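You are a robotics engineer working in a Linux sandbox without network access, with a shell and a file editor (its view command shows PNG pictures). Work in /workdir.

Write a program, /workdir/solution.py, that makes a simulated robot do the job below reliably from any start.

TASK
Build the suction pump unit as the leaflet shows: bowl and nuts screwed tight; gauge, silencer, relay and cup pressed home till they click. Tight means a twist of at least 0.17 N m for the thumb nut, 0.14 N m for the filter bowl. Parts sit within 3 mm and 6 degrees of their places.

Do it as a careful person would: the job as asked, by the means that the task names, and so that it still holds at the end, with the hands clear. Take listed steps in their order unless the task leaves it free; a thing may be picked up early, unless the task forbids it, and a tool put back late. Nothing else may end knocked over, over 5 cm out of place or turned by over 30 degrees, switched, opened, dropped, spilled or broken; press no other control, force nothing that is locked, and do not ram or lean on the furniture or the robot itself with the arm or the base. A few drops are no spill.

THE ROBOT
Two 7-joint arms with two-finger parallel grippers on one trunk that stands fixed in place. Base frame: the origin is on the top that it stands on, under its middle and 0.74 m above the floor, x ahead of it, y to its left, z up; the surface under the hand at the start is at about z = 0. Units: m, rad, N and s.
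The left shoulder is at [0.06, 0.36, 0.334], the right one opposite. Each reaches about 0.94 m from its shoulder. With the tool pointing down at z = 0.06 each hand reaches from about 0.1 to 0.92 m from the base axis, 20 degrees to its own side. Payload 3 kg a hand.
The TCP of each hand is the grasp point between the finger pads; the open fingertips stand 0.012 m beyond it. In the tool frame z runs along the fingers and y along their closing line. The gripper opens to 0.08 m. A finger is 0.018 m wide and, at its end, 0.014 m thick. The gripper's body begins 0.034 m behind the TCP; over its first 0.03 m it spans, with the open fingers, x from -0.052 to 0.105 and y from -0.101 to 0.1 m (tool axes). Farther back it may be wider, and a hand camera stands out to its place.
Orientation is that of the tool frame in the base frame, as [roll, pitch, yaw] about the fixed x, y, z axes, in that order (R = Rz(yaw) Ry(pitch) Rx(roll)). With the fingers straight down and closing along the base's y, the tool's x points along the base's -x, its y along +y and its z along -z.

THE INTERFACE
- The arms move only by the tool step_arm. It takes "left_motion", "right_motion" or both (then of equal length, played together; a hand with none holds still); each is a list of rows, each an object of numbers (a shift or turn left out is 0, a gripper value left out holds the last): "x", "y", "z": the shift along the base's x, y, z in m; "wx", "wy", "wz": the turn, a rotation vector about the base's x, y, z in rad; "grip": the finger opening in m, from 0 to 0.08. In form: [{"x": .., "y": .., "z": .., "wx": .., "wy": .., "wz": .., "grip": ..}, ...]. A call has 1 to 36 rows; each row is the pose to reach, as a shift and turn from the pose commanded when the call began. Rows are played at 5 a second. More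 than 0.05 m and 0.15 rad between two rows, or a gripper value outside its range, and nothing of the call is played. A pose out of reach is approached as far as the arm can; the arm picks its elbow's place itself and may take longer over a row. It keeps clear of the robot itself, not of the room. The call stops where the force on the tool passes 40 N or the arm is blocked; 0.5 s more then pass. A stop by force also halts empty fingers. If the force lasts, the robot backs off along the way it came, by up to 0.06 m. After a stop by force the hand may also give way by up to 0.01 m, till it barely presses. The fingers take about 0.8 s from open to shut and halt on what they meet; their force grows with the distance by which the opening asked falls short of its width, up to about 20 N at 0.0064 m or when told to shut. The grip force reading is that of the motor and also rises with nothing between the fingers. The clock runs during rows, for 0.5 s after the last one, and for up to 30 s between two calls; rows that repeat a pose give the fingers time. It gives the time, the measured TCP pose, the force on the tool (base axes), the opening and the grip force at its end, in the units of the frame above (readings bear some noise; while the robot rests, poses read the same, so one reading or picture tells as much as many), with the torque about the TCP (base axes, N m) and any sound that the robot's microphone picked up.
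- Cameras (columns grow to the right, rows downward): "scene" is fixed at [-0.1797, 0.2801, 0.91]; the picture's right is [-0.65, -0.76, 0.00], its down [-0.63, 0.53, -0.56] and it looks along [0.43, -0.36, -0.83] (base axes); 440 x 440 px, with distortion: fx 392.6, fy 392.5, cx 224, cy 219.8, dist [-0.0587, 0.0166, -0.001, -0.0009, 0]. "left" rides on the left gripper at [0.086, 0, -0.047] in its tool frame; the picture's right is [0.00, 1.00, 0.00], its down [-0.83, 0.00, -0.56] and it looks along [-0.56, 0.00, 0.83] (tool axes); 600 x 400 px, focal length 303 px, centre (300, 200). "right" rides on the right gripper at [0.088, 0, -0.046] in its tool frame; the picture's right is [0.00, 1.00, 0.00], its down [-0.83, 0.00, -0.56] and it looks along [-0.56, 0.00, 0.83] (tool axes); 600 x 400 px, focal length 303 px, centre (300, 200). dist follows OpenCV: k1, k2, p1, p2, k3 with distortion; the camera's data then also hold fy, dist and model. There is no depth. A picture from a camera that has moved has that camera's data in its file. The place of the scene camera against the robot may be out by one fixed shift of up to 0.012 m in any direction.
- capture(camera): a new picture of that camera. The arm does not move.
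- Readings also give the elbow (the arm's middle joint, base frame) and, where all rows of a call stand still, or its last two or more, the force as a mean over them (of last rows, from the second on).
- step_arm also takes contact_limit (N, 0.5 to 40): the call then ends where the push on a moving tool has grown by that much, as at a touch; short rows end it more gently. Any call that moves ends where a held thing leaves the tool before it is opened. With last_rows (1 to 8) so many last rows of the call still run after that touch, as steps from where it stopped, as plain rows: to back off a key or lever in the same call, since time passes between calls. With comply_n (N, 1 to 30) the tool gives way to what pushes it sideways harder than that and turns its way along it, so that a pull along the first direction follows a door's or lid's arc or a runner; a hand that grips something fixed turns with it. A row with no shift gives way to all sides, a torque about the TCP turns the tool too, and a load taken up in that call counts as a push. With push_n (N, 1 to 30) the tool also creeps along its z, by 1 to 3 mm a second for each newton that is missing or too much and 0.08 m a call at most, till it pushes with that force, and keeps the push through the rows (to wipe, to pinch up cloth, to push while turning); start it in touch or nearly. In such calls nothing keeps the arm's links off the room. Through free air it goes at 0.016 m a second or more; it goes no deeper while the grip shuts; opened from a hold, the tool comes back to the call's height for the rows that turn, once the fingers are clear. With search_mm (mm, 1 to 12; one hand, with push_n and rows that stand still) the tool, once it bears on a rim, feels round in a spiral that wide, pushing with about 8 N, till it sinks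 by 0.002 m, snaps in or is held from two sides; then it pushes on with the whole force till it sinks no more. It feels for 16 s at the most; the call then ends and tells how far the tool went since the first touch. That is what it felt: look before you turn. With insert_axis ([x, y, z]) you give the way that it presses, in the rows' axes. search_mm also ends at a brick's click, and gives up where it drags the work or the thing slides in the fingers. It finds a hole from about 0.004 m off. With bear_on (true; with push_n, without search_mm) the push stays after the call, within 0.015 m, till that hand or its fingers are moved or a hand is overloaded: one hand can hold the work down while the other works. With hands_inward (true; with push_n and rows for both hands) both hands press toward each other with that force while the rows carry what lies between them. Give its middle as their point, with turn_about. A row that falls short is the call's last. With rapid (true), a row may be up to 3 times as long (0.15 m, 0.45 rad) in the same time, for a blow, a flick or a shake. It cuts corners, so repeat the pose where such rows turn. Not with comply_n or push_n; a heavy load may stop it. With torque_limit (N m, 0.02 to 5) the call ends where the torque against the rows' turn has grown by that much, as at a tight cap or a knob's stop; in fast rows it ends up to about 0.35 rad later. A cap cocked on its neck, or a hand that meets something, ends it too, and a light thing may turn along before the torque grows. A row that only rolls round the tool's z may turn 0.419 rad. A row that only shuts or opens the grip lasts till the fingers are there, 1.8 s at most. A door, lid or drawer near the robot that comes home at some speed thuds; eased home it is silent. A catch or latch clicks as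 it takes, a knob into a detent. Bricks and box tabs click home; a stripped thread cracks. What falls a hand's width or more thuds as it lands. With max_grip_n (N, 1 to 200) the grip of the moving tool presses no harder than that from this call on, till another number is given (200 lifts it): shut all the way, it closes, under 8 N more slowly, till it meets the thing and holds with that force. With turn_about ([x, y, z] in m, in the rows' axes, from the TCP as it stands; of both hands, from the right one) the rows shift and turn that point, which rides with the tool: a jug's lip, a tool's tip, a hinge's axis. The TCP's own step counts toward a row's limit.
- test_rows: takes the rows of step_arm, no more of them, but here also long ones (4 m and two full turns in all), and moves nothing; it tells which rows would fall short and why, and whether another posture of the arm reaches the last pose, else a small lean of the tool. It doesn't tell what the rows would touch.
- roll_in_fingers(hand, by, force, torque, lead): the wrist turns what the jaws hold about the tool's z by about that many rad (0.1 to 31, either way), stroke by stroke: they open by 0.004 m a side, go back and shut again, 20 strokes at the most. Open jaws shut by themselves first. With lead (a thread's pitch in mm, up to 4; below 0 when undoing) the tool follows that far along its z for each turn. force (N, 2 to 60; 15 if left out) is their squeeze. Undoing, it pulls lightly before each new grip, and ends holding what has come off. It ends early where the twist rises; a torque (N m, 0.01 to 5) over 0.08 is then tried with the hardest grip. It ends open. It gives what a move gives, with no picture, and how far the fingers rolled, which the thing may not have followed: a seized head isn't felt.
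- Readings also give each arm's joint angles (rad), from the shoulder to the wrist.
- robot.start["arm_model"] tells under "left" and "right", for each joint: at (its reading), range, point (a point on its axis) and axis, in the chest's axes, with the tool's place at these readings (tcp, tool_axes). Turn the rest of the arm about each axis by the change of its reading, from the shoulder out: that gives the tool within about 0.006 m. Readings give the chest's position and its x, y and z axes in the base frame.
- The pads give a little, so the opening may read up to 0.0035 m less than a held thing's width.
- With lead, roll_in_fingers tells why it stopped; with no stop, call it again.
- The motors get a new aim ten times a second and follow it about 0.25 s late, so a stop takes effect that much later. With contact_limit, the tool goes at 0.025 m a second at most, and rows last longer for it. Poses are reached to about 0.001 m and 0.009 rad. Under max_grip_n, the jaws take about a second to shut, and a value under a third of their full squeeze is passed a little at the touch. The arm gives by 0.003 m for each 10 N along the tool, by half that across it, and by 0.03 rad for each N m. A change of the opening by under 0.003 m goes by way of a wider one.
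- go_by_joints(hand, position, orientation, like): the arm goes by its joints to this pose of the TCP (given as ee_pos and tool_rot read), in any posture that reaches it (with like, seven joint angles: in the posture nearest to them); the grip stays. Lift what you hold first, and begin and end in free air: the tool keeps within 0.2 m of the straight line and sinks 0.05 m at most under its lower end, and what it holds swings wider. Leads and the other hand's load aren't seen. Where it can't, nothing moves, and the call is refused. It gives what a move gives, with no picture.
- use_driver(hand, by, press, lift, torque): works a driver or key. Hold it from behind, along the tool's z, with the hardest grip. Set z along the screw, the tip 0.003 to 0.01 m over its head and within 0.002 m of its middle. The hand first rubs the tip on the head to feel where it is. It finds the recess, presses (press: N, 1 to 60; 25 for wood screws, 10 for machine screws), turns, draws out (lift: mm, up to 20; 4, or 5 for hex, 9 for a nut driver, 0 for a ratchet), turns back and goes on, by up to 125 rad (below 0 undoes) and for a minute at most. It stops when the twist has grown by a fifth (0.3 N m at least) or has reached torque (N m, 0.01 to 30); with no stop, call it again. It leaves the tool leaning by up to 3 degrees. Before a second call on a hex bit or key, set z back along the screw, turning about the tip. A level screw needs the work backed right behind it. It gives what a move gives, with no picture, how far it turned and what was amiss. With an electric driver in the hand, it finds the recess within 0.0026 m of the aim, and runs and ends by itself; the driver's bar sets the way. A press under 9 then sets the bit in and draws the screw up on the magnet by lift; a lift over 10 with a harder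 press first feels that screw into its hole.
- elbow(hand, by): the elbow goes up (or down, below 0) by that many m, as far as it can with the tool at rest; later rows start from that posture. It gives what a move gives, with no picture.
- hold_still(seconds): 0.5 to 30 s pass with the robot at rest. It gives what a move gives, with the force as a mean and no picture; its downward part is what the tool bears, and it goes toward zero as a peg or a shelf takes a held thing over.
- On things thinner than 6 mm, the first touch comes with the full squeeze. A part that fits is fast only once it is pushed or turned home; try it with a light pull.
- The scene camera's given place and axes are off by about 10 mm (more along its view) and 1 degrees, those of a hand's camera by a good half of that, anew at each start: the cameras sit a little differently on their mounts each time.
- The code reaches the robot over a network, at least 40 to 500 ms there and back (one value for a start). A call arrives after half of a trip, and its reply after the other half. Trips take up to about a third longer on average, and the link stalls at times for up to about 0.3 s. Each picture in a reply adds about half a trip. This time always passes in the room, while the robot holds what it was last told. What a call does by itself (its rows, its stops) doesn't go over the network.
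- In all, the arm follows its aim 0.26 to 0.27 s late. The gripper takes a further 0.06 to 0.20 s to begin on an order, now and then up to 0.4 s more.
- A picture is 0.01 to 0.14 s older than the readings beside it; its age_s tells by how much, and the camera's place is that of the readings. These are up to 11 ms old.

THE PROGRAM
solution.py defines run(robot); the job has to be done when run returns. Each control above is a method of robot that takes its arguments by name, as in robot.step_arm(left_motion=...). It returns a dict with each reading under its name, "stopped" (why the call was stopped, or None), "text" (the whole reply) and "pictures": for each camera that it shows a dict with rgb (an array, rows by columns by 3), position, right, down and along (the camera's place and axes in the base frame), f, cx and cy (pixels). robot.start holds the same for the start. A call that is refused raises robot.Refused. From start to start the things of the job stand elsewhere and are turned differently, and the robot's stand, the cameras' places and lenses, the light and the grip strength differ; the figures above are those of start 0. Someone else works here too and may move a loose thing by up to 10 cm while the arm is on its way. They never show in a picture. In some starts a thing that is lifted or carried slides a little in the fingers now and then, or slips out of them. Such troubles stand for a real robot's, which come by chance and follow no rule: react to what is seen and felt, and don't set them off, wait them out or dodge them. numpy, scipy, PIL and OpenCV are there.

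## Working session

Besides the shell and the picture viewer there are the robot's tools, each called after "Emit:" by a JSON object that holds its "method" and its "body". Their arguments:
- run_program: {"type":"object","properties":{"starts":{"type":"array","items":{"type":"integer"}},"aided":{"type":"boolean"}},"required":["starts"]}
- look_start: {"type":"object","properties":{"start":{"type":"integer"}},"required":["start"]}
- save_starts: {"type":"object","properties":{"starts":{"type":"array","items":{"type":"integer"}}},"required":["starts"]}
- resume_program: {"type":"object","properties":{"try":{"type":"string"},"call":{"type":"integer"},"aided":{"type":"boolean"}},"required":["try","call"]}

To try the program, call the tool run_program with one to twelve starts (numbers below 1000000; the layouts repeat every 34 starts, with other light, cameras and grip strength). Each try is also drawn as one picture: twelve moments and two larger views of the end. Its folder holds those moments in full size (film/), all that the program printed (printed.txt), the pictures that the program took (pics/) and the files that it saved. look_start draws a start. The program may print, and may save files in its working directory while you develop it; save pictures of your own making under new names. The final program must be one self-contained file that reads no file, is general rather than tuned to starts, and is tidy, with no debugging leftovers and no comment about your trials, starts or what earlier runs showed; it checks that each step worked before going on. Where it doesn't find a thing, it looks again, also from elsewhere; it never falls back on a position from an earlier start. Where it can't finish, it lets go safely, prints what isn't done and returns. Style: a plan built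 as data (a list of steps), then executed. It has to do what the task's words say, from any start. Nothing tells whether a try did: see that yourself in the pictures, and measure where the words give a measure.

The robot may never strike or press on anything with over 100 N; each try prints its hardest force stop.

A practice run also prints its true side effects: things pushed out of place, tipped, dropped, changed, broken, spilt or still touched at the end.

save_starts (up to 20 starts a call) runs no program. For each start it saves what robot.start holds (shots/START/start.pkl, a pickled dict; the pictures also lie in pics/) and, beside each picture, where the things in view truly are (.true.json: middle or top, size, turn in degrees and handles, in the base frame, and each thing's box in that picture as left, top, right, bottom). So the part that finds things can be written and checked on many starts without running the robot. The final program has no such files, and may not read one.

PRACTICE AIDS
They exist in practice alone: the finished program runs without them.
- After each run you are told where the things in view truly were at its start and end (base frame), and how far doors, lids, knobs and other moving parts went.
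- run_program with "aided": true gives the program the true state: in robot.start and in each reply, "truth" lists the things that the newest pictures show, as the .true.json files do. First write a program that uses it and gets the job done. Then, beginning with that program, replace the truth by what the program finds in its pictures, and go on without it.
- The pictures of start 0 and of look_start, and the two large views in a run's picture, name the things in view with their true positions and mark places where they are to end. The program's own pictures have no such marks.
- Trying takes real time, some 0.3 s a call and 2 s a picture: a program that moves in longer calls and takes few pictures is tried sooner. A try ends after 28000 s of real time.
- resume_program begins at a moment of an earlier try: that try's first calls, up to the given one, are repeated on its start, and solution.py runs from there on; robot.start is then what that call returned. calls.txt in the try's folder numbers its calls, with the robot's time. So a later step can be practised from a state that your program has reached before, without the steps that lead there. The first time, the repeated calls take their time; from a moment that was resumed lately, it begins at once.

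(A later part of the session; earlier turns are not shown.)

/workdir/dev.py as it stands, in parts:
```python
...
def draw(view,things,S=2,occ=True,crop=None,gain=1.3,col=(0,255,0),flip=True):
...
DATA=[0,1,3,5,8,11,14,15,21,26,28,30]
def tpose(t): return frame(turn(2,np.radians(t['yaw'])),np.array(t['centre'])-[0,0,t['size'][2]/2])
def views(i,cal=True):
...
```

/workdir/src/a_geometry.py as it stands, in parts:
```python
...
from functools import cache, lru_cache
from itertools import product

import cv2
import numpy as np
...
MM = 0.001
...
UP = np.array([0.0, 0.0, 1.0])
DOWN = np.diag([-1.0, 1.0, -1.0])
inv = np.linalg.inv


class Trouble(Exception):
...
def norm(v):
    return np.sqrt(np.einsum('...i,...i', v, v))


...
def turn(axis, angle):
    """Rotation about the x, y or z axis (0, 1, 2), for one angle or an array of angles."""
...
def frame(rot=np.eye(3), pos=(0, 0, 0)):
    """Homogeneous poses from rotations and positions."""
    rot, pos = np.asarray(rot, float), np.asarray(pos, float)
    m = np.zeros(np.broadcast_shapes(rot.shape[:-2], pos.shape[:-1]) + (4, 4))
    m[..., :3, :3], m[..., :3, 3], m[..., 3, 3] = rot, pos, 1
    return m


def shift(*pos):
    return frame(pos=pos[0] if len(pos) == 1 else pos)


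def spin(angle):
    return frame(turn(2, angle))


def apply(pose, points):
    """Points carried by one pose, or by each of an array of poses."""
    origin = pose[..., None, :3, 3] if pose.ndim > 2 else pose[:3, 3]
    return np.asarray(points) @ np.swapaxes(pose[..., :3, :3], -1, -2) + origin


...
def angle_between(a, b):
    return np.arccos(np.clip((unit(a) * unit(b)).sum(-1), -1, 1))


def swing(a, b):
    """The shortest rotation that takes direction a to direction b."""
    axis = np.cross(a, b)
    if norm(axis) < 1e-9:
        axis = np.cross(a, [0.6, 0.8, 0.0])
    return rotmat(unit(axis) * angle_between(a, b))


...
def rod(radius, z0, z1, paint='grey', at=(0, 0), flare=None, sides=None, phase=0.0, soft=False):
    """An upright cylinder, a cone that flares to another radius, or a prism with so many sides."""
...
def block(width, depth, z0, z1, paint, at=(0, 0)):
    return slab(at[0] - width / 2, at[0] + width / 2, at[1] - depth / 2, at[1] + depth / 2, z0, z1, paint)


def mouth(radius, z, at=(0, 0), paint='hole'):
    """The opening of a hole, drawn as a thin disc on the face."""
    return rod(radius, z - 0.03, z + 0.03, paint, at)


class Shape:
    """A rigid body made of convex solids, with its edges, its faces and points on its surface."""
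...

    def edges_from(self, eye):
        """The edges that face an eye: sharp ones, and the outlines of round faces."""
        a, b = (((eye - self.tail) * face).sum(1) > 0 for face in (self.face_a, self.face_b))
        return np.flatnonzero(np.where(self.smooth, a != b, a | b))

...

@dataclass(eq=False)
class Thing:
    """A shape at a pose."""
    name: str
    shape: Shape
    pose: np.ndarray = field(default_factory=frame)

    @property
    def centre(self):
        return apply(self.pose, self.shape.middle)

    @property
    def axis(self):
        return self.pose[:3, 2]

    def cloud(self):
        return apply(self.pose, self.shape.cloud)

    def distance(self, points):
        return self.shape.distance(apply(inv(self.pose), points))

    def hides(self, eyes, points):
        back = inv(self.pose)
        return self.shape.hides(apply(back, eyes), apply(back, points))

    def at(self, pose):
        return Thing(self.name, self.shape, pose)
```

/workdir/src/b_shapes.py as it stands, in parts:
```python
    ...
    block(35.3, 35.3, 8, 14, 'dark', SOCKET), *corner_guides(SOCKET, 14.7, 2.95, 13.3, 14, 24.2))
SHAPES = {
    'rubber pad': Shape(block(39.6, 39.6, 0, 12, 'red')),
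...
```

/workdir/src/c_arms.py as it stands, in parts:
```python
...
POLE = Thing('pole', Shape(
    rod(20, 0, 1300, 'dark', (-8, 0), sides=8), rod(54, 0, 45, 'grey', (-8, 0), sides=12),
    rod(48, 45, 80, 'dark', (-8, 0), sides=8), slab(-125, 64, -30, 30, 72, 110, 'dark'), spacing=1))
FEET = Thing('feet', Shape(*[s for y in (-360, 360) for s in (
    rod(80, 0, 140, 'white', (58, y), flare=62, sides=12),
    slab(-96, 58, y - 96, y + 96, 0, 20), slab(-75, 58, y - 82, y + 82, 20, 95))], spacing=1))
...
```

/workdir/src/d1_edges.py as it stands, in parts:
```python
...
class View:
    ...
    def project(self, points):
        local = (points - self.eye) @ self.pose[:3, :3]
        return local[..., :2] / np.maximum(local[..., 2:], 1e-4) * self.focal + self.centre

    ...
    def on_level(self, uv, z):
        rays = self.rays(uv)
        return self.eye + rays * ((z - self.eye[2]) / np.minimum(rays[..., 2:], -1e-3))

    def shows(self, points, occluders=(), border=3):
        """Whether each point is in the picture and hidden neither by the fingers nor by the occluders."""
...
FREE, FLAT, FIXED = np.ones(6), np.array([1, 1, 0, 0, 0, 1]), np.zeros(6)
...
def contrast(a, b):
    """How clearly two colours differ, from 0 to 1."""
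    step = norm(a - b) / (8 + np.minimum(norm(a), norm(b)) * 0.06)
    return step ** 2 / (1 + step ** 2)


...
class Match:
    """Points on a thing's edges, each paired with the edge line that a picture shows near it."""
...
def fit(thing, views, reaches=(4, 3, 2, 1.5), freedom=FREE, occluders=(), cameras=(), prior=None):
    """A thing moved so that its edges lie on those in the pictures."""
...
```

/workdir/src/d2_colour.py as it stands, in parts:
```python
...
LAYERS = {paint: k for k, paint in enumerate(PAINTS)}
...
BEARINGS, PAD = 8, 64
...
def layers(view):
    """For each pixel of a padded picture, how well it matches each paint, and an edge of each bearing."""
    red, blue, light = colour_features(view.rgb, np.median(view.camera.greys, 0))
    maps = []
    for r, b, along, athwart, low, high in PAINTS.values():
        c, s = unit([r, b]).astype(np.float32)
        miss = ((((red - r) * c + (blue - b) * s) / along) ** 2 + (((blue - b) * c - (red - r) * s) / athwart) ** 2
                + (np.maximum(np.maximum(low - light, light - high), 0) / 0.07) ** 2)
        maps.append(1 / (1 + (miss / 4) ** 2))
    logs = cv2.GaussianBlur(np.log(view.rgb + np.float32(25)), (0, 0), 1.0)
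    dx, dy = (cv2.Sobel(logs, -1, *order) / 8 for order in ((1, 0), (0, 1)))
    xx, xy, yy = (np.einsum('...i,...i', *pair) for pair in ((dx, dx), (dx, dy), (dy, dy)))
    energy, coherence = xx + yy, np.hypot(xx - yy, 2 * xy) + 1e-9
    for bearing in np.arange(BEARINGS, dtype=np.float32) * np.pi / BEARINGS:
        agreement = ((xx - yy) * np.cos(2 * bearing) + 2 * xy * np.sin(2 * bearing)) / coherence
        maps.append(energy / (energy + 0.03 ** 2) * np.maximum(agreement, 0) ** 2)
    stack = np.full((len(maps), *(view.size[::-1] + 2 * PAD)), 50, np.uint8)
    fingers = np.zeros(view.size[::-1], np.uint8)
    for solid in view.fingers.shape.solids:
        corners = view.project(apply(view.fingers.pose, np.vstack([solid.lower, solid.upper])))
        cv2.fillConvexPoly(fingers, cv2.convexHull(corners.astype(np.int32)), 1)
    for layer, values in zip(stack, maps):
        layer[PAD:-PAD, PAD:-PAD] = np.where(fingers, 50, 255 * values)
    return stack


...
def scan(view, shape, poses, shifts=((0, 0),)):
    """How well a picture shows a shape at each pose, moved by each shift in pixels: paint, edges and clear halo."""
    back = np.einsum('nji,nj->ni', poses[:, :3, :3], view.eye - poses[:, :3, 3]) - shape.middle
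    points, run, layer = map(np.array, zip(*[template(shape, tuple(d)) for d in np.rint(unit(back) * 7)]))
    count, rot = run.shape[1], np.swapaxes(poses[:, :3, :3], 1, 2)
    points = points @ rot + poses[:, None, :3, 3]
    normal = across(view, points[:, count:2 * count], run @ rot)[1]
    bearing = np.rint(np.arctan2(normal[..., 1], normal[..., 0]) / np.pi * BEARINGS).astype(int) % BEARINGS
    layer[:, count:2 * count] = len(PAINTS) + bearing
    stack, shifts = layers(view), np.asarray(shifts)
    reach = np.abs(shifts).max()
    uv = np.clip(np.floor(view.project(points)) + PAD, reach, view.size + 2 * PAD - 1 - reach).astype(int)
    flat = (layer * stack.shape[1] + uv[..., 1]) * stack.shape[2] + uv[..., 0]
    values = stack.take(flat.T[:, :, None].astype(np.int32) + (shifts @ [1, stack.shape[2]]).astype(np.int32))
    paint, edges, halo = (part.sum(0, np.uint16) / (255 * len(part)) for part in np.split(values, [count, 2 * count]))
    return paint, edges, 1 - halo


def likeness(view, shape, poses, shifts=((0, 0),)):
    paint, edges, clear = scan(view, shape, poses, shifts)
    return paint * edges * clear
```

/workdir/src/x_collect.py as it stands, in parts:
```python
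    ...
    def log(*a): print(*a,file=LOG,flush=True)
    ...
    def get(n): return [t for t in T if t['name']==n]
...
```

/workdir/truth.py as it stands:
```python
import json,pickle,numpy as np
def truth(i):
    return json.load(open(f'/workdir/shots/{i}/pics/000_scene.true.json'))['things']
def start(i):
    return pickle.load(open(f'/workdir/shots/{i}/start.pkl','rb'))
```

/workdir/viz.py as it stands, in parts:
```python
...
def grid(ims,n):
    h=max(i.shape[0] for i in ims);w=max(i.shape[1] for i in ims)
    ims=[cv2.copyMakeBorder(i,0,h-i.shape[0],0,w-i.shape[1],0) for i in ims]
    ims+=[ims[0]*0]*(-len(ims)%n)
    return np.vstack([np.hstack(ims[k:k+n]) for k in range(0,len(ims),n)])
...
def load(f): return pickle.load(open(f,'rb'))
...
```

View /workdir/pics/a.png

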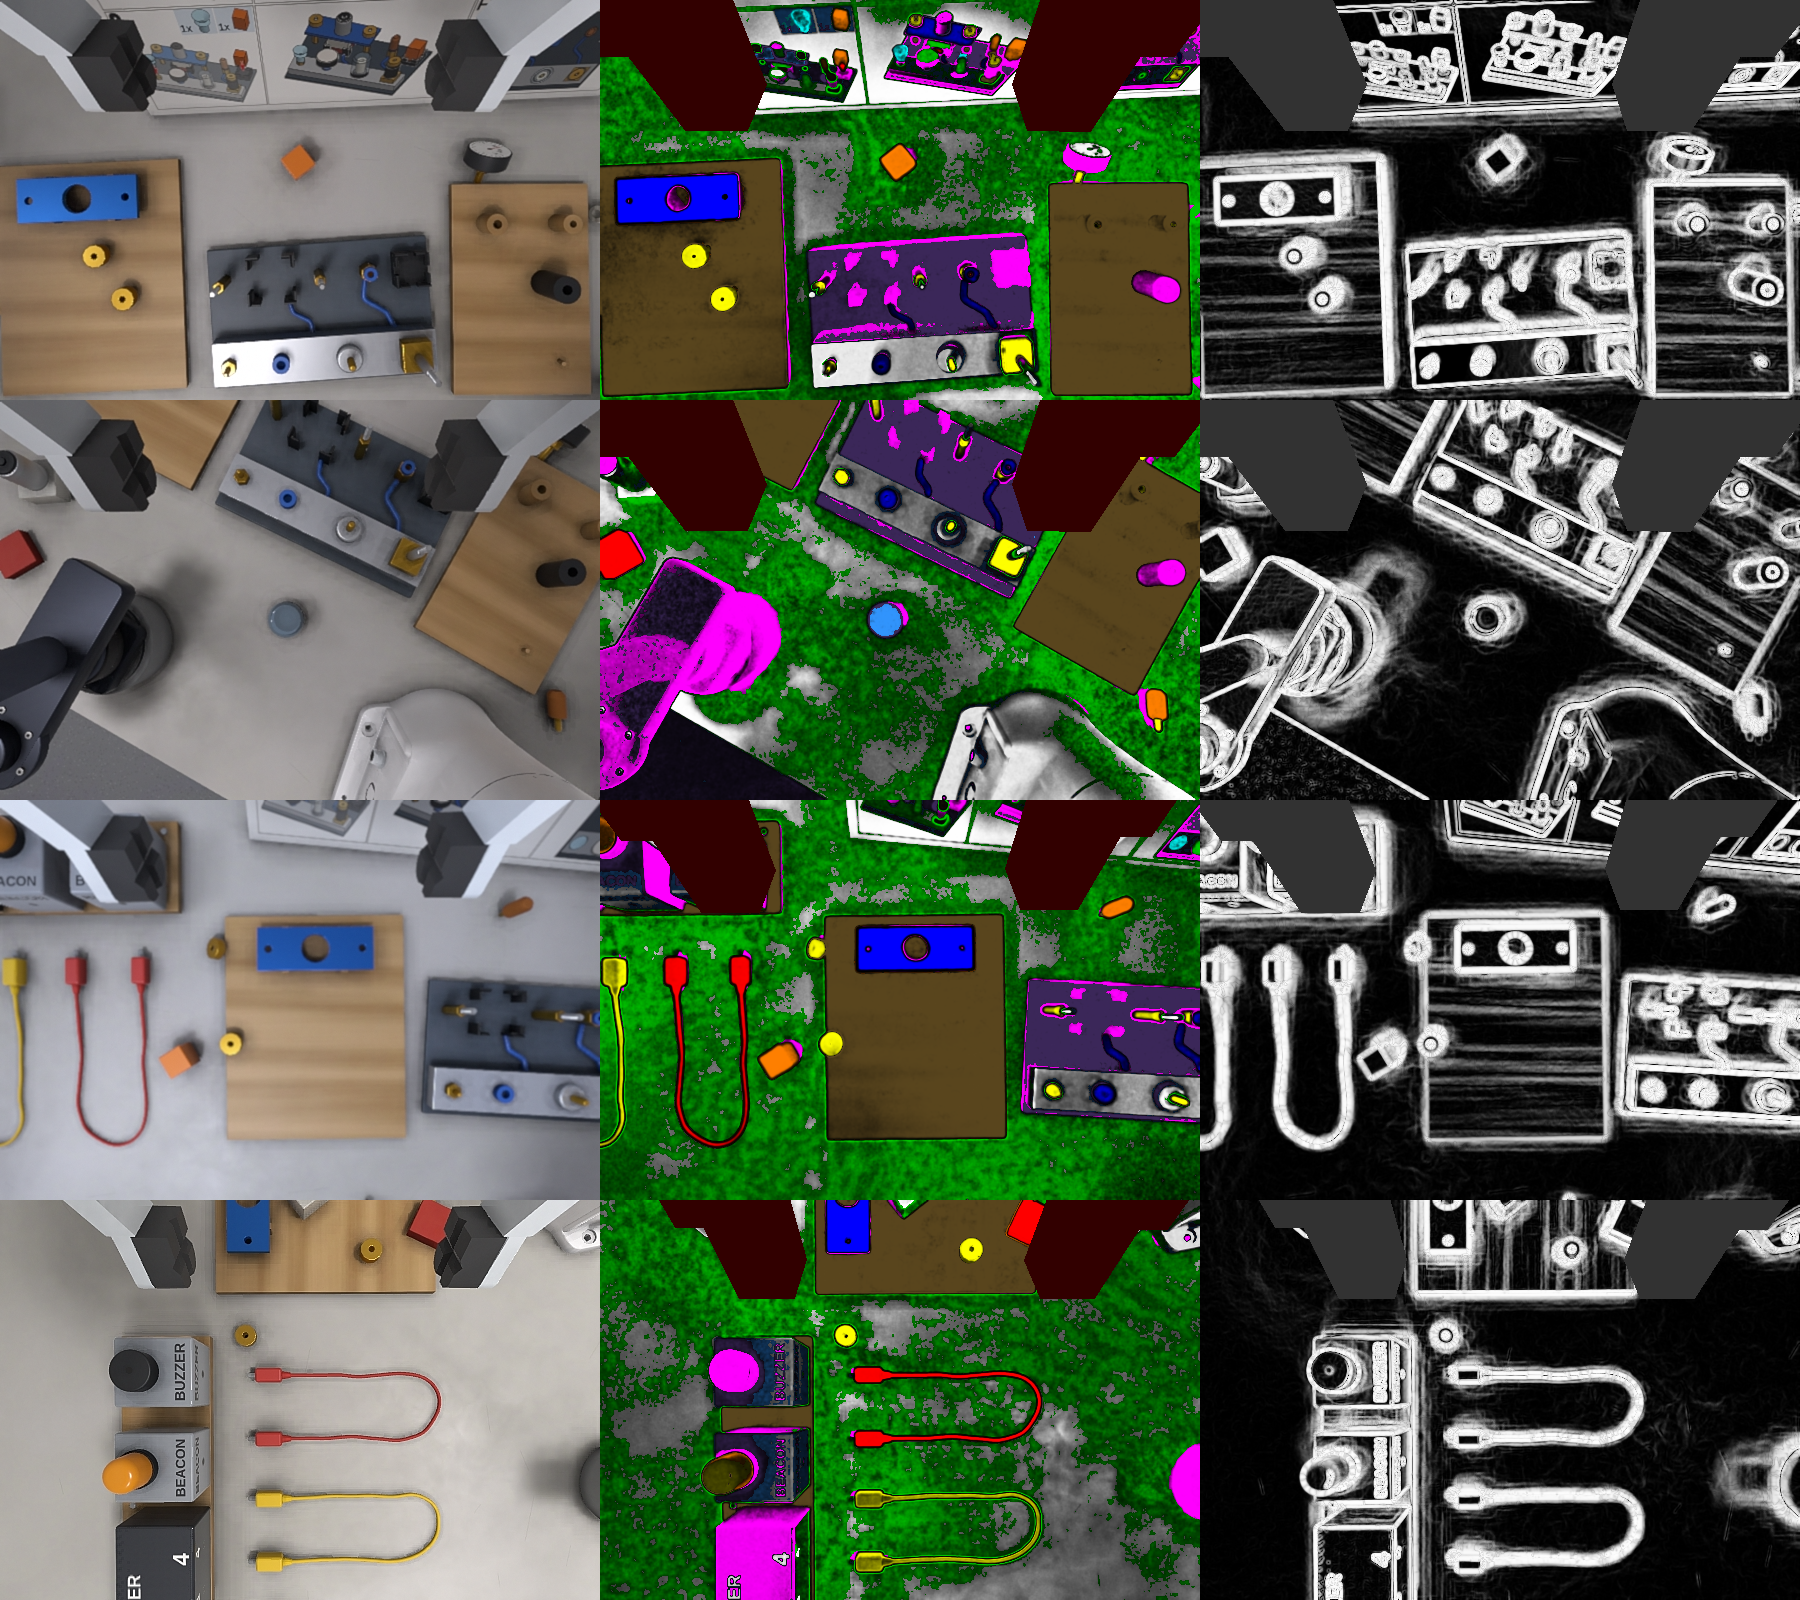

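```bash
cd /workdir; python3 - <<'EOF'
s=open('src/d2_colour.py').read()
s=s.replace('''    for bearing in np.arange(BEARINGS''','''    ridge = energy / (energy + 0.025 ** 2) * np.sqrt(energy / (cv2.dilate(energy, np.ones((5, 5))) + 1e-9))
    for bearing in np.arange(BEARINGS''').replace("energy / (energy + 0.03 ** 2) * np.maximum","ridge * np.maximum")
open('src/d2_colour.py','w').write(s)
s=open('src/b_shapes.py').read()
s=s[:s.index('SHAPES = {')]+'''

@dataclass(eq=False)
class Kind:
    """A kind of part.

    marks: the paints that it is spotted by, each with the least and the greatest radius of its patch.
    tilts: the tilts of its axis that it may be found at, in degrees.
    sides: how many turns about its axis look alike; 0 if it is round.
    flips: whether its two ends are alike.
    """
    shape: Shape
    marks: dict
    tilts: tuple = (0, 25, 50, 70, 90, 110, 180)
    sides: int = 0
    flips: bool = False


KINDS = {
    'rubber pad': Kind(Shape(block(39.6, 39.6, 0, 12, 'red')), {'red': (5, 26)}, (0, 20, 45, 90), 4, True),
    'vacuum pump': Kind(
        Shape(block(39.8, 39.8, 0, 21.4, 'grey'), rod(13.9, 21.4, 54, 'steel', soft=True),
              rod(11.8, 54, 56.6, 'dark', soft=True), rod(3.4, 56.6, 59.5, 'dark', soft=True)),
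        {'dark': (3, 15)}, (0, 15, 90, 110), 4),
    'clamp plate': Kind(
        Shape(block(123.8, 45.6, 0, 5, 'blue'),
              *[mouth(radius, z, (x, 0), 'any') for radius, x in ((15, 0), (4.1, 50), (4.1, -50)) for z in (0, 5)]),
        {'blue': (8, 26)}, (0,), 2, True),
    'thumb nut': Kind(
        Shape(rod(6, 0, 4, 'brass'), rod(11.6, 4, 13, 'brass'), mouth(3.3, 0), mouth(3.3, 13), spacing=0.003),
        {'brass': (3.5, 16)}, (0, 20, 40, 65, 90, 120, 150, 180)),
    'valve coil': Kind(
        Shape(rod(13.9, 0, 30, 'dark'), mouth(5, 0), mouth(5, 30)), {'dark': (9, 22)}, (0, 20, 70, 90), flips=True),
    'filter element': Kind(
        Shape(rod(9.4, 0, 30, 'cream'), mouth(4.5, 0, paint='any'), mouth(4.5, 30, paint='any')),
        {'white': (2, 12)}, (0, 20, 70, 90), flips=True),
    'filter bowl': Kind(
        Shape(rod(17.8, 0, 11, 'dark'), rod(17.5, 11, 44, 'glass', soft=True),
              rod(17.5, 44, 48, 'glass', flare=14, soft=True)),
        {'glass': (7, 22)}, (0, 15, 75, 90, 105, 180)),
    'vacuum gauge': Kind(
        Shape(rod(3.9, 0, 18, 'brass'), rod(7.3, 18, 24.5, 'brass'), rod(20.8, 24.5, 40.7, 'dark', soft=True),
              mouth(19.1, 40.7, paint='white')),
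        {'dark': (4, 24), 'white': (7, 22)}, (0, 20, 38, 55, 72, 90, 160, 180)),
    'bronze silencer': Kind(
        Shape(rod(2.9, 0, 16, 'brass'), rod(7.9, 16, 40, 'bronze', soft=True),
              rod(7.9, 40, 44, 'bronze', flare=5, soft=True), spacing=0.003),
        {'bronze': (4, 11)}, (0, 60, 75, 90, 105, 180)),
    'relay': Kind(Shape(block(25.4, 25.4, 0, 31.6, 'orange')), {'orange': (7, 22)}, (0, 20, 45, 70, 90), 4, True),
    'suction cup': Kind(
        Shape(rod(7.3, 0, 12.4, 'sky'), rod(7.3, 12.4, 16.9, 'sky', flare=11.8),
              rod(11.8, 16.9, 20, 'sky', flare=7), rod(7, 20, 28, 'sky', flare=13.4), spacing=0.003),
        {'sky': (4, 16)}, (0, 25, 55, 72, 90, 160, 180))}


'''
open('src/b_shapes.py','w').write(s)
EOF
cat > src/d3_find.py <<'EOF'
# ---------------------------------------------------------------- finding the parts

BOARD_TOP = 0.008


def lattice(*axes):
    return np.array(list(product(*axes)), float)


def ticks(reach, step):
    return np.arange(-round(reach / step), round(reach / step) + 1) * step


@cache
def stances(kind):
    """The poses in which a part may rest on a level face, with its middle above the origin."""
    rots = []
    for tilt in kind.tilts:
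        level = tilt in (0, 180)
        span = 360 / (kind.sides or 360) if level else 180 if tilt == 90 and kind.flips else 360
        rots += [turn(2, np.radians(bearing)) @ turn(1, np.radians(tilt)) for bearing in np.arange(0, span, 15)]
    rots = np.array(rots)
    origins = -rots @ kind.shape.middle
    origins[:, 2] = -(kind.shape.corners @ rots[:, 2].T).min(0)
    return frame(rots, origins)


def facing(view, poses, kind):
    """The poses of a round part, spun about its axis to show the camera the same side always."""
    if kind.sides:
        return poses
    eye = np.einsum('nji,nj->ni', poses[:, :3, :3], view.eye - poses[:, :3, 3])
    return poses @ spin(np.arctan2(eye[:, 1], eye[:, 0]))


def search(kind, views, poses, offsets, count=1):
    """The poses, each moved by its best offset, that all the views show best, and their likeness."""
    middle = apply(poses, [kind.shape.middle]).mean((0, 1))
    total = np.ones((len(poses), len(offsets)))
    for view in views:
        shifts = np.rint(view.project(middle + offsets) - view.project(middle)).astype(int).clip(-PAD, PAD)
        shifts, index = np.unique(shifts, axis=0, return_inverse=True)
        total *= likeness(view, kind.shape, facing(view, poses, kind), shifts)[:, index.ravel()] + 0.01
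    best = np.argsort(-total.max(1))[:count]
    return shift(offsets[total[best].argmax(1)]) @ poses[best], total[best].max(1) ** (1 / len(views))


def merit(thing, views):
    """How well the views bear out a thing at its pose, from 0 to 1."""
    scores = []
    for view in views:
        paint, _, clear = (part[0, 0] for part in scan(view, thing.shape, thing.pose[None]))
        match = Match(view, thing, 1.5, pitch=2.0)
        scores.append(paint * clear * (match.weight * np.exp(-match.miss ** 2)).sum() / (len(match.miss) + 3))
    return float(np.exp(np.log(np.array(scores) + 0.01).mean()))


def patches(view, paint, least, greatest):
    """The middles of the patches of a paint whose radius, on the table, lies between two sizes in millimetres."""
    layer = layers(view)[LAYERS[paint], PAD:-PAD, PAD:-PAD]
    mask = cv2.morphologyEx((layer > 130).astype(np.uint8), cv2.MORPH_CLOSE, np.ones((3, 3)))
    depth = cv2.distanceTransform(mask, cv2.DIST_L2, 3)
    v, u = np.nonzero((depth == cv2.dilate(depth, np.ones((7, 7)))) & (depth > 1.5))
    uv = np.c_[u, v] + 0.5
    spots = view.on_level(uv, 0.02)
    pixel = ((spots - view.eye) @ view.pose[:3, 2]) / view.focal
    radius, kept = depth[v, u] * pixel, []
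    for k in np.argsort(-radius):
        if radius[k] > least * MM and pixel[k] < 0.0018 and all(
                norm(spots[k] - spots[j]) > max(0.01, 1.3 * radius[j]) for j in kept):
            kept.append(k)
    return uv[[k for k in kept if radius[k] < greatest * MM]]


def sightings(view, name, allowed):
    """Parts of one kind that a picture may show, each with its merit. allowed() tells which places to try."""
    kind, found = KINDS[name], []
    for paint, sizes in kind.marks.items():
        uvs = patches(view, paint, *sizes)
        anchors = apply(stances(kind), [kind.shape.skin[kind.shape.paints == paint].mean(0)])[:, 0]
        slack = 0.04 if kind.shape.radius > 0.05 else 0.009
        offsets = lattice(ticks(slack, 0.003), ticks(slack, 0.003), [0])
        for uv in uvs[allowed(view.on_level(uvs, 0.02))]:
            spots = view.on_level(np.tile(uv, (len(anchors), 1)), anchors[:, 2:] + BOARD_TOP / 2)
            poses, scores = search(kind, [view], shift(spots - anchors) @ stances(kind), offsets, 2)
            for pose in poses[scores > 0.12]:
                thing = fit(Thing(name, kind.shape, pose), [view], (3, 2, 1.5), prior=(pose, [1, 1, 0.003, 0.2, 0.2, 1]))
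                found.append((merit(thing, [view]), thing))
    return found


EOF
cat > t12.py <<'EOF'
from dev import *
import collections
stat=collections.defaultdict(list);t0=time.time()
for i in DATA:
    V,C,T=views(i);L=T.get('leaflet',[dict(centre=[.62,0,0])])[0];py=T['clamp plate'][0]['centre'][1]
    F=collections.defaultdict(list)
    for v in V:
        if v.tag not in('survey','chassis','wall','leaflet'): continue
        def allowed(X): return (X[:,0]<L['centre'][0]-.11)&(X[:,0]>-.05)&(X[:,1]>py-.68)&(X[:,1]<py+.25)&v.shows(X,(POLE,FEET))
        for n in KINDS: F[n]+=[(s,t,v.k) for s,t in sightings(v,n,allowed)]
    for n in KINDS:
        tr=[np.array(t['centre']) for t in T.get(n,[])]
        for c,t in zip(tr,T.get(n,[])):
            g=[(s,f) for s,f,k in F[n] if norm(f.centre-c)<.015]
            s,f=max(g,key=lambda e:e[0]) if g else (0,None)
            stat[n].append(f"{s:.2f}"+('' if f is None or abs(np.degrees(angle_between(f.axis,UP))-t['tilt'])<15 else '!')+('' if s>.3 else f'(s{i})'))
        g=[(s,f,k) for s,f,k in F[n] if all(norm(f.centre-c)>.02 for c in tr)]
        if g:
            s,f,k=max(g,key=lambda e:e[0]);near=min((norm(f.centre-t['centre']),m) for m in T for t in T[m])
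            stat[n+' FALSE'].append(f"{s:.2f}"+(f"({i}/{k} {near[1][-6:] if near[0]<.03 or 'chas' in near[1] else f.centre.round(2)})" if s>.25 else ''))
for n in sorted(stat): print(n,*stat[n])
print((time.time()-t0)/12)
EOF
python3 t12.py
```

```text
/workdir/src/d3_find.py:80: RuntimeWarning: Mean of empty slice.
  anchors = apply(stances(kind), [kind.shape.skin[kind.shape.paints == paint].mean(0)])[:, 0]
numpy/_core/_methods.py:136: RuntimeWarning: invalid value encountered in divide
  ret = um.true_divide(
/workdir/src/d3_find.py:41: RuntimeWarning: invalid value encountered in cast
  shifts = np.rint(view.project(middle + offsets) - view.project(middle)).astype(int).clip(-PAD, PAD)
Traceback (most recent call last):
  File "/workdir/t12.py", line 10, in <module>
    for n in KINDS: F[n]+=[(s,t,v.k) for s,t in sightings(v,n,allowed)]
                                                ~~~~~~~~~^^^^^^^^^^^^^
  File "/workdir/src/d3_find.py", line 85, in sightings
    poses, scores = search(kind, [view], shift(spots - anchors) @ stances(kind), offsets, 2)
                    ~~~~~~^^^^^^^^^^^^^^^^^^^^^^^^^^^^^^^^^^^^^^^^^^^^^^^^^^^^^^^^^^^^^^^^^^
  File "/workdir/src/d3_find.py", line 43, in search
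    total *= likeness(view, kind.shape, facing(view, poses, kind), shifts)[:, index.ravel()] + 0.01
             ~~~~~~~~^^^^^^^^^^^^^^^^^^^^^^^^^^^^^^^^^^^^^^^^^^^^^^^^^^^^^
  File "/workdir/src/d2_colour.py", line 124, in likeness
    paint, edges, clear = scan(view, shape, poses, shifts)
                          ~~~~^^^^^^^^^^^^^^^^^^^^^^^^^^^^
  File "/workdir/src/d2_colour.py", line 108, in scan
    points, run, layer = map(np.array, zip(*[template(shape, tuple(d)) for d in np.rint(unit(back) * 7)]))
                                             ~~~~~~~~^^^^^^^^^^^^^^^^^
  File "/workdir/src/d2_colour.py", line 85, in template
    faces = faces[spread(weights[np.argsort(shape.paints[seen], kind='stable')], count)[0]]
                  ~~~~~~^^^^^^^^^^^^^^^^^^^^^^^^^^^^^^^^^^^^^^^^^^^^^^^^^^^^^^^^^^^^^^^
  File "/workdir/src/a_geometry.py", line 102, in spread
    marks = (np.arange(count) + 0.5) * ends[-1] / count
                                       ~~~~^^^^
IndexError: index -1 is out of bounds for axis 0 with size 0
```

```bash
cd /workdir; python3 - <<'EOF'
s=open('src/d3_find.py').read()
s=s.replace("[kind.shape.skin[kind.shape.paints == paint].mean(0)])[:, 0]","[kind.shape.centre_of(paint)])[:, 0]")
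s=s.replace("slack = 0.04 if kind.shape.radius > 0.05 else 0.009","slack = 0.04 if kind.shape.radius > 0.05 else 0.012")
open('src/d3_find.py','w').write(s)
s=open('src/a_geometry.py').read()
s=s.replace('''    def edges_from(self''','''    def centre_of(self, paint):
        """The middle of the faces of one paint, or of the whole surface if it has none."""
        return np.average(self.skin, 0, (self.paints == paint) + 1e-6)

    def edges_from(self''')
open('src/a_geometry.py','w').write(s)
EOF
python3 t12.py
```

```text
bronze silencer 0.58 0.44! 0.64 0.65 0.73 0.51! 0.54 0.77 0.53 0.65 0.63 0.67
bronze silencer FALSE 0.27(0/2 lencer) 0.35(1/4 lencer) 0.42(3/5 lencer) 0.40(5/30 [ 0.29 -0.58  0.02]) 0.41(8/33 lencer) 0.18 0.29(14/7 relay) 0.43(15/4 lencer) 0.22 0.41(26/7 lencer) 0.40(28/2 lencer) 0.41(30/32 [ 0.27 -0.59  0.01])
clamp plate 0.53 0.64 0.46 0.61 0.00(s8) 0.59 0.00(s14) 0.59 0.64 0.53 0.00(s28) 0.62
clamp plate FALSE 0.51(0/29 [0.4  0.15 0.01]) 0.66(1/3  plate) 0.40(3/9  plate) 0.67(5/3  plate) 0.26(8/3  plate) 0.70(11/3  plate) 0.33(14/7 [0.44 0.03 0.01]) 0.50(15/4 [ 0.45 -0.3   0.01]) 0.55(21/6 [ 0.45 -0.19  0.01]) 0.52(26/9  plate) 0.44(28/6 [0.44 0.01 0.01]) 0.69(30/3  plate)
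filter bowl 0.58 0.63 0.54 0.41 0.64 0.59 0.59 0.65 0.63 0.71 0.56 0.51
filter bowl FALSE 0.14 0.19 0.34(3/7 r bowl) 0.16 0.21 0.24 0.18 0.39(15/7 r bowl) 0.27(26/4 r bowl) 0.69(28/11 [ 0.22 -0.57  0.03]) 0.32(30/29 [ 0.4  -0.46  0.03])
filter element 0.74 0.64 0.72! 0.72! 0.83! 0.71 0.60 0.72 0.89 0.64 0.72! 0.57!
filter element FALSE 0.27(0/9 lement) 0.41(1/24 m pump) 0.30(3/34 m pump) 0.27(5/5 lement) 0.35(8/31 m pump) 0.37(11/8 lement) 0.31(14/10 [ 0.31 -0.4   0.01]) 0.31(15/9  board) 0.38(21/10 lement) 0.27(26/11 hassis) 0.29(28/31 [ 0.26 -0.42  0.01]) 0.32(30/3 [0.46 0.2  0.01])
relay 0.73 0.54 0.60 0.53 0.72 0.63 0.71 0.69 0.64! 0.67 0.59 0.60
relay FALSE 0.18 0.35(1/6 relay) 0.26(3/4 lencer) 0.24 0.27(8/35 lencer) 0.24 0.21 0.26(15/45 lencer) 0.42(21/6 relay) 0.26(26/3 lencer) 0.50(28/34 relay) 0.21
rubber pad 0.80 0.79 0.77 0.72 0.80 0.76 0.71 0.77 0.79 0.72 0.75 0.78
rubber pad FALSE 0.30(0/29 d plug) 0.47(1/8 er pad) 0.47(3/6 [ 0.15 -0.2   0.02]) 0.30(5/28 er pad) 0.32(8/30 d plug) 0.35(11/7 d plug) 0.33(14/32 d plug) 0.39(15/8 d plug) 0.32(21/40 d plug) 0.30(26/3 d plug) 0.45(28/32 er pad) 0.26(30/26 d plug)
suction cup 0.78! 0.80! 0.73! 0.75! 0.84! 0.77! 0.40 0.61 0.70! 0.65! 0.71! 0.70!
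suction cup FALSE 0.21 0.13 0.32(5/27 [ 0.38 -0.4   0.02]) 0.38(8/4  board) 0.17 0.28(26/40 on cup) 0.41(30/32 on cup)
thumb nut 0.60 0.64 0.60! 0.63 0.67 0.69 0.71 0.69 0.62 0.65! 0.64! 0.62 0.70! 0.77 0.61! 0.65 0.56 0.67 0.63 0.47! 0.62 0.76 0.69! 0.67! 0.57! 0.55 0.69 0.70 0.76! 0.61! 0.69 0.72 0.71 0.78 0.69! 0.74
thumb nut FALSE 0.37(0/29 mb nut) 0.39(1/30 hassis) 0.39(3/38 hassis) 0.35(5/7 mb nut) 0.42(8/2 hassis) 0.40(11/6 hassis) 0.37(14/9 [ 0.25 -0.37  0.02]) 0.37(15/2 hassis) 0.40(21/8 [ 0.35 -0.37  0.02]) 0.39(26/3 [ 0.37 -0.32  0.02]) 0.48(28/9 [ 0.25 -0.36  0.02]) 0.37(30/6 hassis)
vacuum gauge 0.48 0.39 0.63 0.70 0.73 0.37 0.62 0.71 0.76 0.70 0.72 0.69
vacuum gauge FALSE 0.22 0.21 0.22 0.20 0.24 0.21 0.20 0.26(15/10 hassis) 0.29(21/7 mb nut) 0.23 0.24 0.26(30/10 hassis)
vacuum pump 0.66 0.69 0.57 0.53 0.55 0.54 0.52 0.71 0.57 0.68 0.55 0.57
vacuum pump FALSE 0.34(0/9 hassis) 0.36(1/9 hassis) 0.29(3/36 [ 0.49 -0.43  0.02]) 0.33(5/4 [ 0.46 -0.47  0.03]) 0.35(8/7 [ 0.02 -0.05  0.03]) 0.29(11/8 hassis) 0.34(14/7 [ 0.05 -0.05  0.03]) 0.38(15/12  gauge) 0.30(21/6 hassis) 0.34(26/6 [ 0.02 -0.05  0.03]) 0.33(28/10 [ 0.28 -0.16  0.03]) 0.36(30/10 hassis)
valve coil 0.73! 0.78 0.82 0.68 0.71 0.77 0.68 0.80 0.73 0.85 0.72 0.77
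valve coil FALSE 0.40(0/27 m pump) 0.52(1/30 e coil) 0.34(3/11 m pump) 0.40(5/9 r bowl) 0.40(8/31 m pump) 0.44(11/32 [ 0.19 -0.4   0.02]) 0.39(14/36 [-0.04  0.21  0.02]) 0.46(15/9 m pump) 0.34(21/11 m pump) 0.49(26/8 m pump) 0.37(28/28 m pump) 0.49(30/32 [ 0.23 -0.48  0.02])
13.351803521315256
```

```bash
cd /workdir; cat >> src/d3_find.py <<'EOF'
def levelled(thing, views, occluders=()):
    """A part refitted as standing flat on the table or a board, if it nearly does."""
    kind = KINDS[thing.name]
    if kind.flips and thing.axis[2] < 0:
        thing = thing.at(thing.pose @ shift(kind.shape.middle) @ frame(turn(0, np.pi), -turn(0, np.pi) @ kind.shape.middle))
    rot = swing(thing.axis, UP) @ thing.pose[:3, :3]
    upright = frame(rot, thing.centre - rot @ kind.shape.middle)
    level = min((0, BOARD_TOP), key=lambda z: abs(z - upright[2, 3]))
    if angle_between(thing.axis, UP) > 0.09 or abs(level - upright[2, 3]) > 0.002:
        return thing
    upright[2, 3] = level
    return fit(thing.at(upright), views, (2, 1.5), FLAT, occluders)


def study(name, views, centre, occluders=(), reach=0.012):
    """The pose of a part near a point that some close pictures bear out best, and its merit."""
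    kind = KINDS[name]
    poses = stances(kind).copy()
    poses[:, :3, 3] += centre - apply(poses, [kind.shape.middle])[:, 0]
    offsets = lattice(ticks(reach, 0.004), ticks(reach, 0.004), ticks(reach, 0.004))
    rough = search(kind, views, poses, offsets, 24)[0]
    results = []
    for pose in search(kind, views, rough, lattice(*[ticks(0.003, 0.0015)] * 3), 6)[0]:
        thing = levelled(fit(Thing(name, kind.shape, pose), views, (4, 3, 2, 1.5), FREE, occluders), views, occluders)
        sunk = max(0, -thing.cloud()[:, 2].min() - 0.001)
        results.append((merit(thing, views) * (1 + 0.08 * thing.axis[2] ** 9) * np.exp(-sunk / 0.01), thing))
    return max(results, key=lambda result: result[0])


EOF
cat > t13.py <<'EOF'
from dev import *
import collections
stat=collections.defaultdict(list);t0=time.time();cal=load('data/cal.pkl');out=collections.defaultdict(list);rs=np.random.default_rng(0);ims=[]
for i in DATA:
    V,C,T=views(i);off=(cal[i]['chassis']-tpose(T['pump chassis'][0]))[:3,3]
    for n in KINDS:
        for j,t in enumerate(T.get(n,[])):
            vs=[v for v in V if v.tag=='close '+n and norm(v.project(np.array(t['centre']))-v.centre)<60]
            if len(vs)<2: continue
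            s,f=study(n,vs,t['centre']+rs.uniform(-.008,.008,3))
            e=(f.centre-off-t['centre'])*1e3;tl=np.degrees(angle_between(f.axis,UP));dt=tl-t['tilt']
            dy=(np.degrees(np.arctan2(f.pose[1,0],f.pose[0,0]))-t['yaw']+45)%90-45 if KINDS[n].sides and t['tilt']<3 else 0
            bad=norm(e)>1.6 or abs(dt)>3 or abs(dy)>1.5
            stat[n].append(f"{s:.2f}"+(f"(s{i} {e.round(1)} {tl:.0f}/{t['tilt']} y{dy:.1f})" if bad else f"[{t['tilt']}]" if t['tilt'] else ''))
            if bad: ims+=[draw(v,[f],S=2,crop=(f.centre,120)) for v in vs[:2]]
            out[n].append((i,j,f.pose,[v.k for v in vs],t['tilt'],bad))
for n in sorted(stat): print(n,*stat[n])
print((time.time()-t0)/12);pickle.dump(dict(out),open('data/poses.pkl','wb'))
cv2.imwrite('pics/a.png',grid(ims[:48],8))
EOF
python3 t13.py
```

```text
bronze silencer 0.52(s0 [-1.2 -0.8 -1. ] 86/90 y0.0) 0.52[90] 0.59 0.55 0.54 0.40[90] 0.40[90] 0.61 0.40[90] 0.63 0.51 0.52
clamp plate 0.74 0.84 0.65 0.73 0.70 0.50 0.80 0.79 0.75 0.81 0.72 0.82
filter bowl 0.52 0.52 0.51 0.51[90] 0.47 0.39 0.51 0.58 0.59 0.55 0.46(s30 [-1.4 -0.3  1.4] 90/90 y0.0)
filter element 0.37(s0 [-0.2  2.1 -2.1] 82/90 y0.0) 0.47(s1 [0.9 2.6 0.6] 10/0 y0.0) 0.66 0.47 0.73 0.72 0.70 0.62 0.53 0.53 0.52(s28 [0.6 0.3 1.1] 6/0 y0.0) 0.54
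relay 0.46 0.40 0.52 0.44 0.59 0.48(s11 [-0.1  0.7 -0.2] 0/0 y2.6) 0.47 0.71 0.61 0.59 0.53[90] 0.56[19]
rubber pad 0.78 0.85 0.75 0.71[14] 0.67 0.71[16] 0.77 0.82 0.78 0.71 0.77[12]
suction cup 0.69 0.65 0.58 0.65 0.70 0.70 0.45[84] 0.72 0.69 0.69 0.54 0.65
thumb nut 0.54 0.41 0.62 0.78 0.62 0.67 0.55[42] 0.73 0.60 0.55 0.59 0.76 0.62 0.75 0.50 0.64 0.46[48] 0.34 0.65 0.45[90] 0.66 0.69 0.65 0.51 0.60 0.52[55] 0.73 0.58 0.65 0.59 0.78 0.69 0.45 0.72 0.69
vacuum gauge 0.37[54] 0.37[91] 0.64 0.68 0.78 0.21(s11 [-1.9 -0.4 -0.8] 88/91 y0.0) 0.69 0.70 0.71 0.51 0.58 0.51
vacuum pump 0.55 0.41[13] 0.55 0.60 0.28[10] 0.32 0.52 0.57 0.33(s21 [0.1 0.8 0.1] 12/9 y0.0) 0.58 0.58 0.40
valve coil 0.54 0.65 0.68 0.66 0.43[90] 0.82 0.70 0.69 0.84 0.77 0.73 0.70
2.932352880636851
```

View /workdir/pics/a.png

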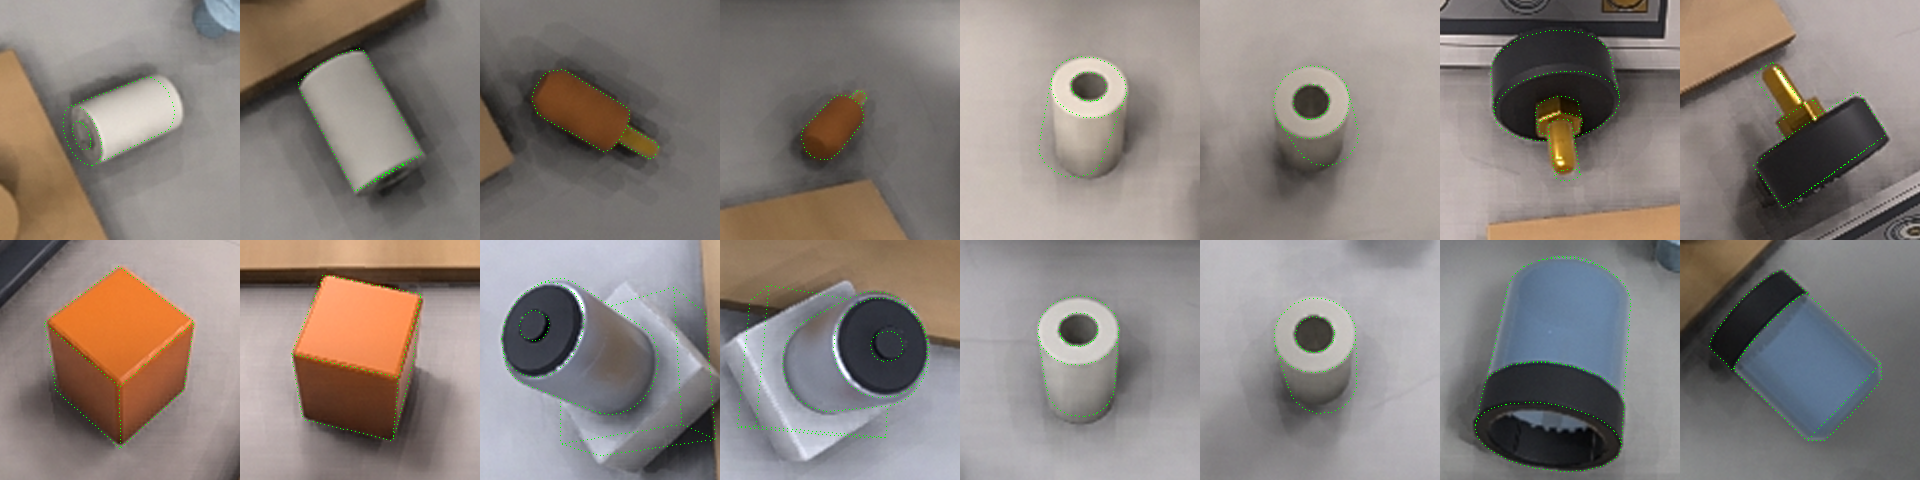

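```bash
cd /workdir; python3 - <<'EOF'
s=open('src/d3_find.py').read()
s=s[:s.index('def levelled')]+'''def flipped(thing):
    """A part whose ends are alike, counted from its other end."""
    over, middle = turn(0, np.pi), thing.shape.middle
    return thing.at(thing.pose @ frame(over, middle - over @ middle))


def levelled(thing):
    """A part set flat on its foot on the table or a board, or None if it is far from that."""
    rot = swing(thing.axis, UP) @ thing.pose[:3, :3]
    pose = frame(rot, thing.centre - rot @ thing.shape.middle)
    level = min((0, BOARD_TOP), key=lambda z: abs(z - pose[2, 3]))
    if angle_between(thing.axis, UP) > 0.3 or abs(level - pose[2, 3]) > 0.004:
        return None
    pose[2, 3] = level
    return thing.at(pose)


def polish(thing, views, freedom=FREE, occluders=()):
    """A part fitted to the pictures, after a search for its spin and then again from near its place."""
    kind = KINDS[thing.name]
    thing = fit(thing, views, (4, 3, 2), freedom, occluders)
    spins = np.arange(0, 2 * np.pi / kind.sides, 0.06) if kind.sides else [0.0]
    offsets = lattice(*[ticks(0.002, 0.001)] * 3) * freedom[:3]
    pose = search(kind, views, thing.pose @ spin(spins), np.unique(offsets, axis=0))[0][0]
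    return fit(thing.at(pose), views, (2, 1.5, 1.5), freedom, occluders)


def study(name, views, centre, occluders=(), reach=0.012):
    """The pose of a part near a point that some close pictures bear out best, and its merit."""
    kind = KINDS[name]
    poses = stances(kind).copy()
    poses[:, :3, 3] += centre - apply(poses, [kind.shape.middle])[:, 0]
    rough = search(kind, views, poses, lattice(*[ticks(reach, 0.004)] * 3), 24)[0]
    results = []
    for pose in search(kind, views, rough, lattice(*[ticks(0.003, 0.0015)] * 3), 6)[0]:
        thing = polish(Thing(name, kind.shape, pose), views, FREE, occluders)
        thing = flipped(thing) if kind.flips and thing.axis[2] < 0 else thing
        sunk = max(0, -thing.cloud()[:, 2].min() - 0.001)
        results.append((merit(thing, views) * (1 + 0.05 * thing.axis[2] ** 9) * np.exp(-sunk / 0.01), thing))
    for thing in [flat for _, thing in sorted(results, key=first, reverse=True) if (flat := levelled(thing))][:2]:
        thing = polish(thing, views, FLAT, occluders)
        results.append((1.2 * merit(thing, views), thing))
    return max(results, key=first)


'''
open('src/d3_find.py','w').write(s)
s=open('src/a_geometry.py').read()
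s=s.replace("inv = np.linalg.inv\n","inv = np.linalg.inv\nfirst = itemgetter(0)\n").replace("from itertools import product\n","from itertools import product\nfrom operator import itemgetter\n")
open('src/a_geometry.py','w').write(s)
EOF
python3 t13.py; sed -i 's|(8 + np.minimum(norm(a), norm(b)) \* 0.06)|(6 + np.minimum(norm(a), norm(b)) * 0.025)|' src/d1_edges.py; python3 t13.py
```

```text
bronze silencer 0.51(s0 [-1.2 -0.8 -1.2] 86/90 y0.0) 0.50[90] 0.66 0.61 0.60 0.40[90] 0.41[90] 0.68 0.40[90] 0.70 0.57 0.57
clamp plate 0.73 0.81 0.64 0.71 0.73 0.48 0.78 0.77 0.73 0.79 0.70 0.80
filter bowl 0.57 0.58 0.59 0.52[90] 0.51 0.49(s11 [-0.7  1.   1.7] 2/0 y0.0) 0.57 0.64 0.66 0.62 0.46(s30 [-1.4 -0.3  1.4] 90/90 y0.0)
filter element 0.38[90] 0.69 0.74 0.51 0.82 0.80 0.78 0.69 0.59 0.60 0.62 0.63
relay 0.51 0.44 0.58 0.50 0.66 0.54(s11 [-0.2  0.7 -0.2] 0/0 y3.0) 0.53 0.79 0.68 0.64 0.54[90] 0.54[19]
rubber pad 0.87 0.94 0.83 0.70[14] 0.75 0.70[16] 0.86 0.91 0.87 0.79 0.75[12]
suction cup 0.77 0.74 0.66 0.72 0.78 0.77 0.44[84] 0.80 0.76 0.77 0.66 0.73
thumb nut 0.61 0.44(s0 [-0.7 -0.9 -0.1] 3/0 y0.0) 0.70 0.87 0.69 0.75 0.55[42] 0.78 0.67 0.62 0.66 0.84 0.68 0.84 0.59 0.70 0.45[48] 0.38 0.72 0.45[90] 0.73 0.78 0.72 0.57 0.66 0.54[55] 0.81 0.64 0.71 0.67 0.87 0.78 0.49 0.80 0.77
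vacuum gauge 0.37[54] 0.37[91] 0.72 0.79 0.86 0.32[91] 0.76 0.77 0.85 0.62 0.74 0.60
vacuum pump 0.63 0.57[13] 0.62 0.67 0.36(s8 [-1.6 -0.6  0.5] 11/10 y0.0) 0.37 0.58 0.62 0.57[9] 0.64 0.65 0.46
valve coil 0.60 0.71 0.75 0.74 0.42[90] 0.90 0.81 0.77 0.94 0.85 0.82 0.78
3.4970744053522744
bronze silencer 0.60(s0 [-1.2 -0.8 -1.2] 86/90 y0.0) 0.59[90] 0.69 0.64 0.64 0.47[90] 0.51[90] 0.73 0.46[90] 0.75 0.61 0.62
clamp plate 0.76 0.84 0.66 0.74 0.76 0.52 0.81 0.79 0.76 0.81 0.73 0.83
filter bowl 0.65 0.64 0.67 0.56[90] 0.58 0.66 0.63 0.70 0.74 0.67 0.52(s30 [-1.3 -0.2  1.3] 90/90 y0.0)
filter element 0.39[90] 0.78 0.82 0.58 0.87 0.85 0.85 0.74 0.65 0.63 0.68 0.69
relay 0.60 0.51 0.66 0.58 0.73 0.59(s11 [-0.3  0.8 -0.2] 0/0 y3.4) 0.62 0.87 0.74 0.72 0.61[90] 0.63[19]
rubber pad 0.93 0.97 0.88 0.77[14] 0.80 0.76[16] 0.90 0.95 0.91 0.87 0.82[12]
suction cup 0.84 0.81 0.76 0.79 0.83 0.86 0.53[84] 0.86 0.82 0.84 0.75 0.81
thumb nut 0.66 0.49 0.74 0.92 0.75 0.78 0.60[42] 0.82 0.74 0.70 0.72 0.90 0.74 0.90 0.64 0.78 0.50[48] 0.43 0.79 0.50[90] 0.79 0.78 0.77 0.62 0.73 0.59[55] 0.87 0.69 0.77 0.72 0.94 0.85 0.52 0.86 0.83
vacuum gauge 0.39[54] 0.28(s1 [ 1.2  1.1 -0.3] 91/91 y0.0) 0.75 0.79 0.89 0.25(s11 [-1.6 -0.3 -1.4] 87/91 y0.0) 0.81 0.82 0.83 0.63 0.78 0.61
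vacuum pump 0.69 0.60[13] 0.70 0.77 0.40(s8 [-1.7 -0.7  0.5] 12/10 y0.0) 0.42 0.69 0.68 0.59[9] 0.70 0.72 0.56
valve coil 0.63 0.76 0.80 0.77 0.43[90] 0.96 0.83 0.80 0.98 0.85 0.84 0.83
3.5221718748410544
```

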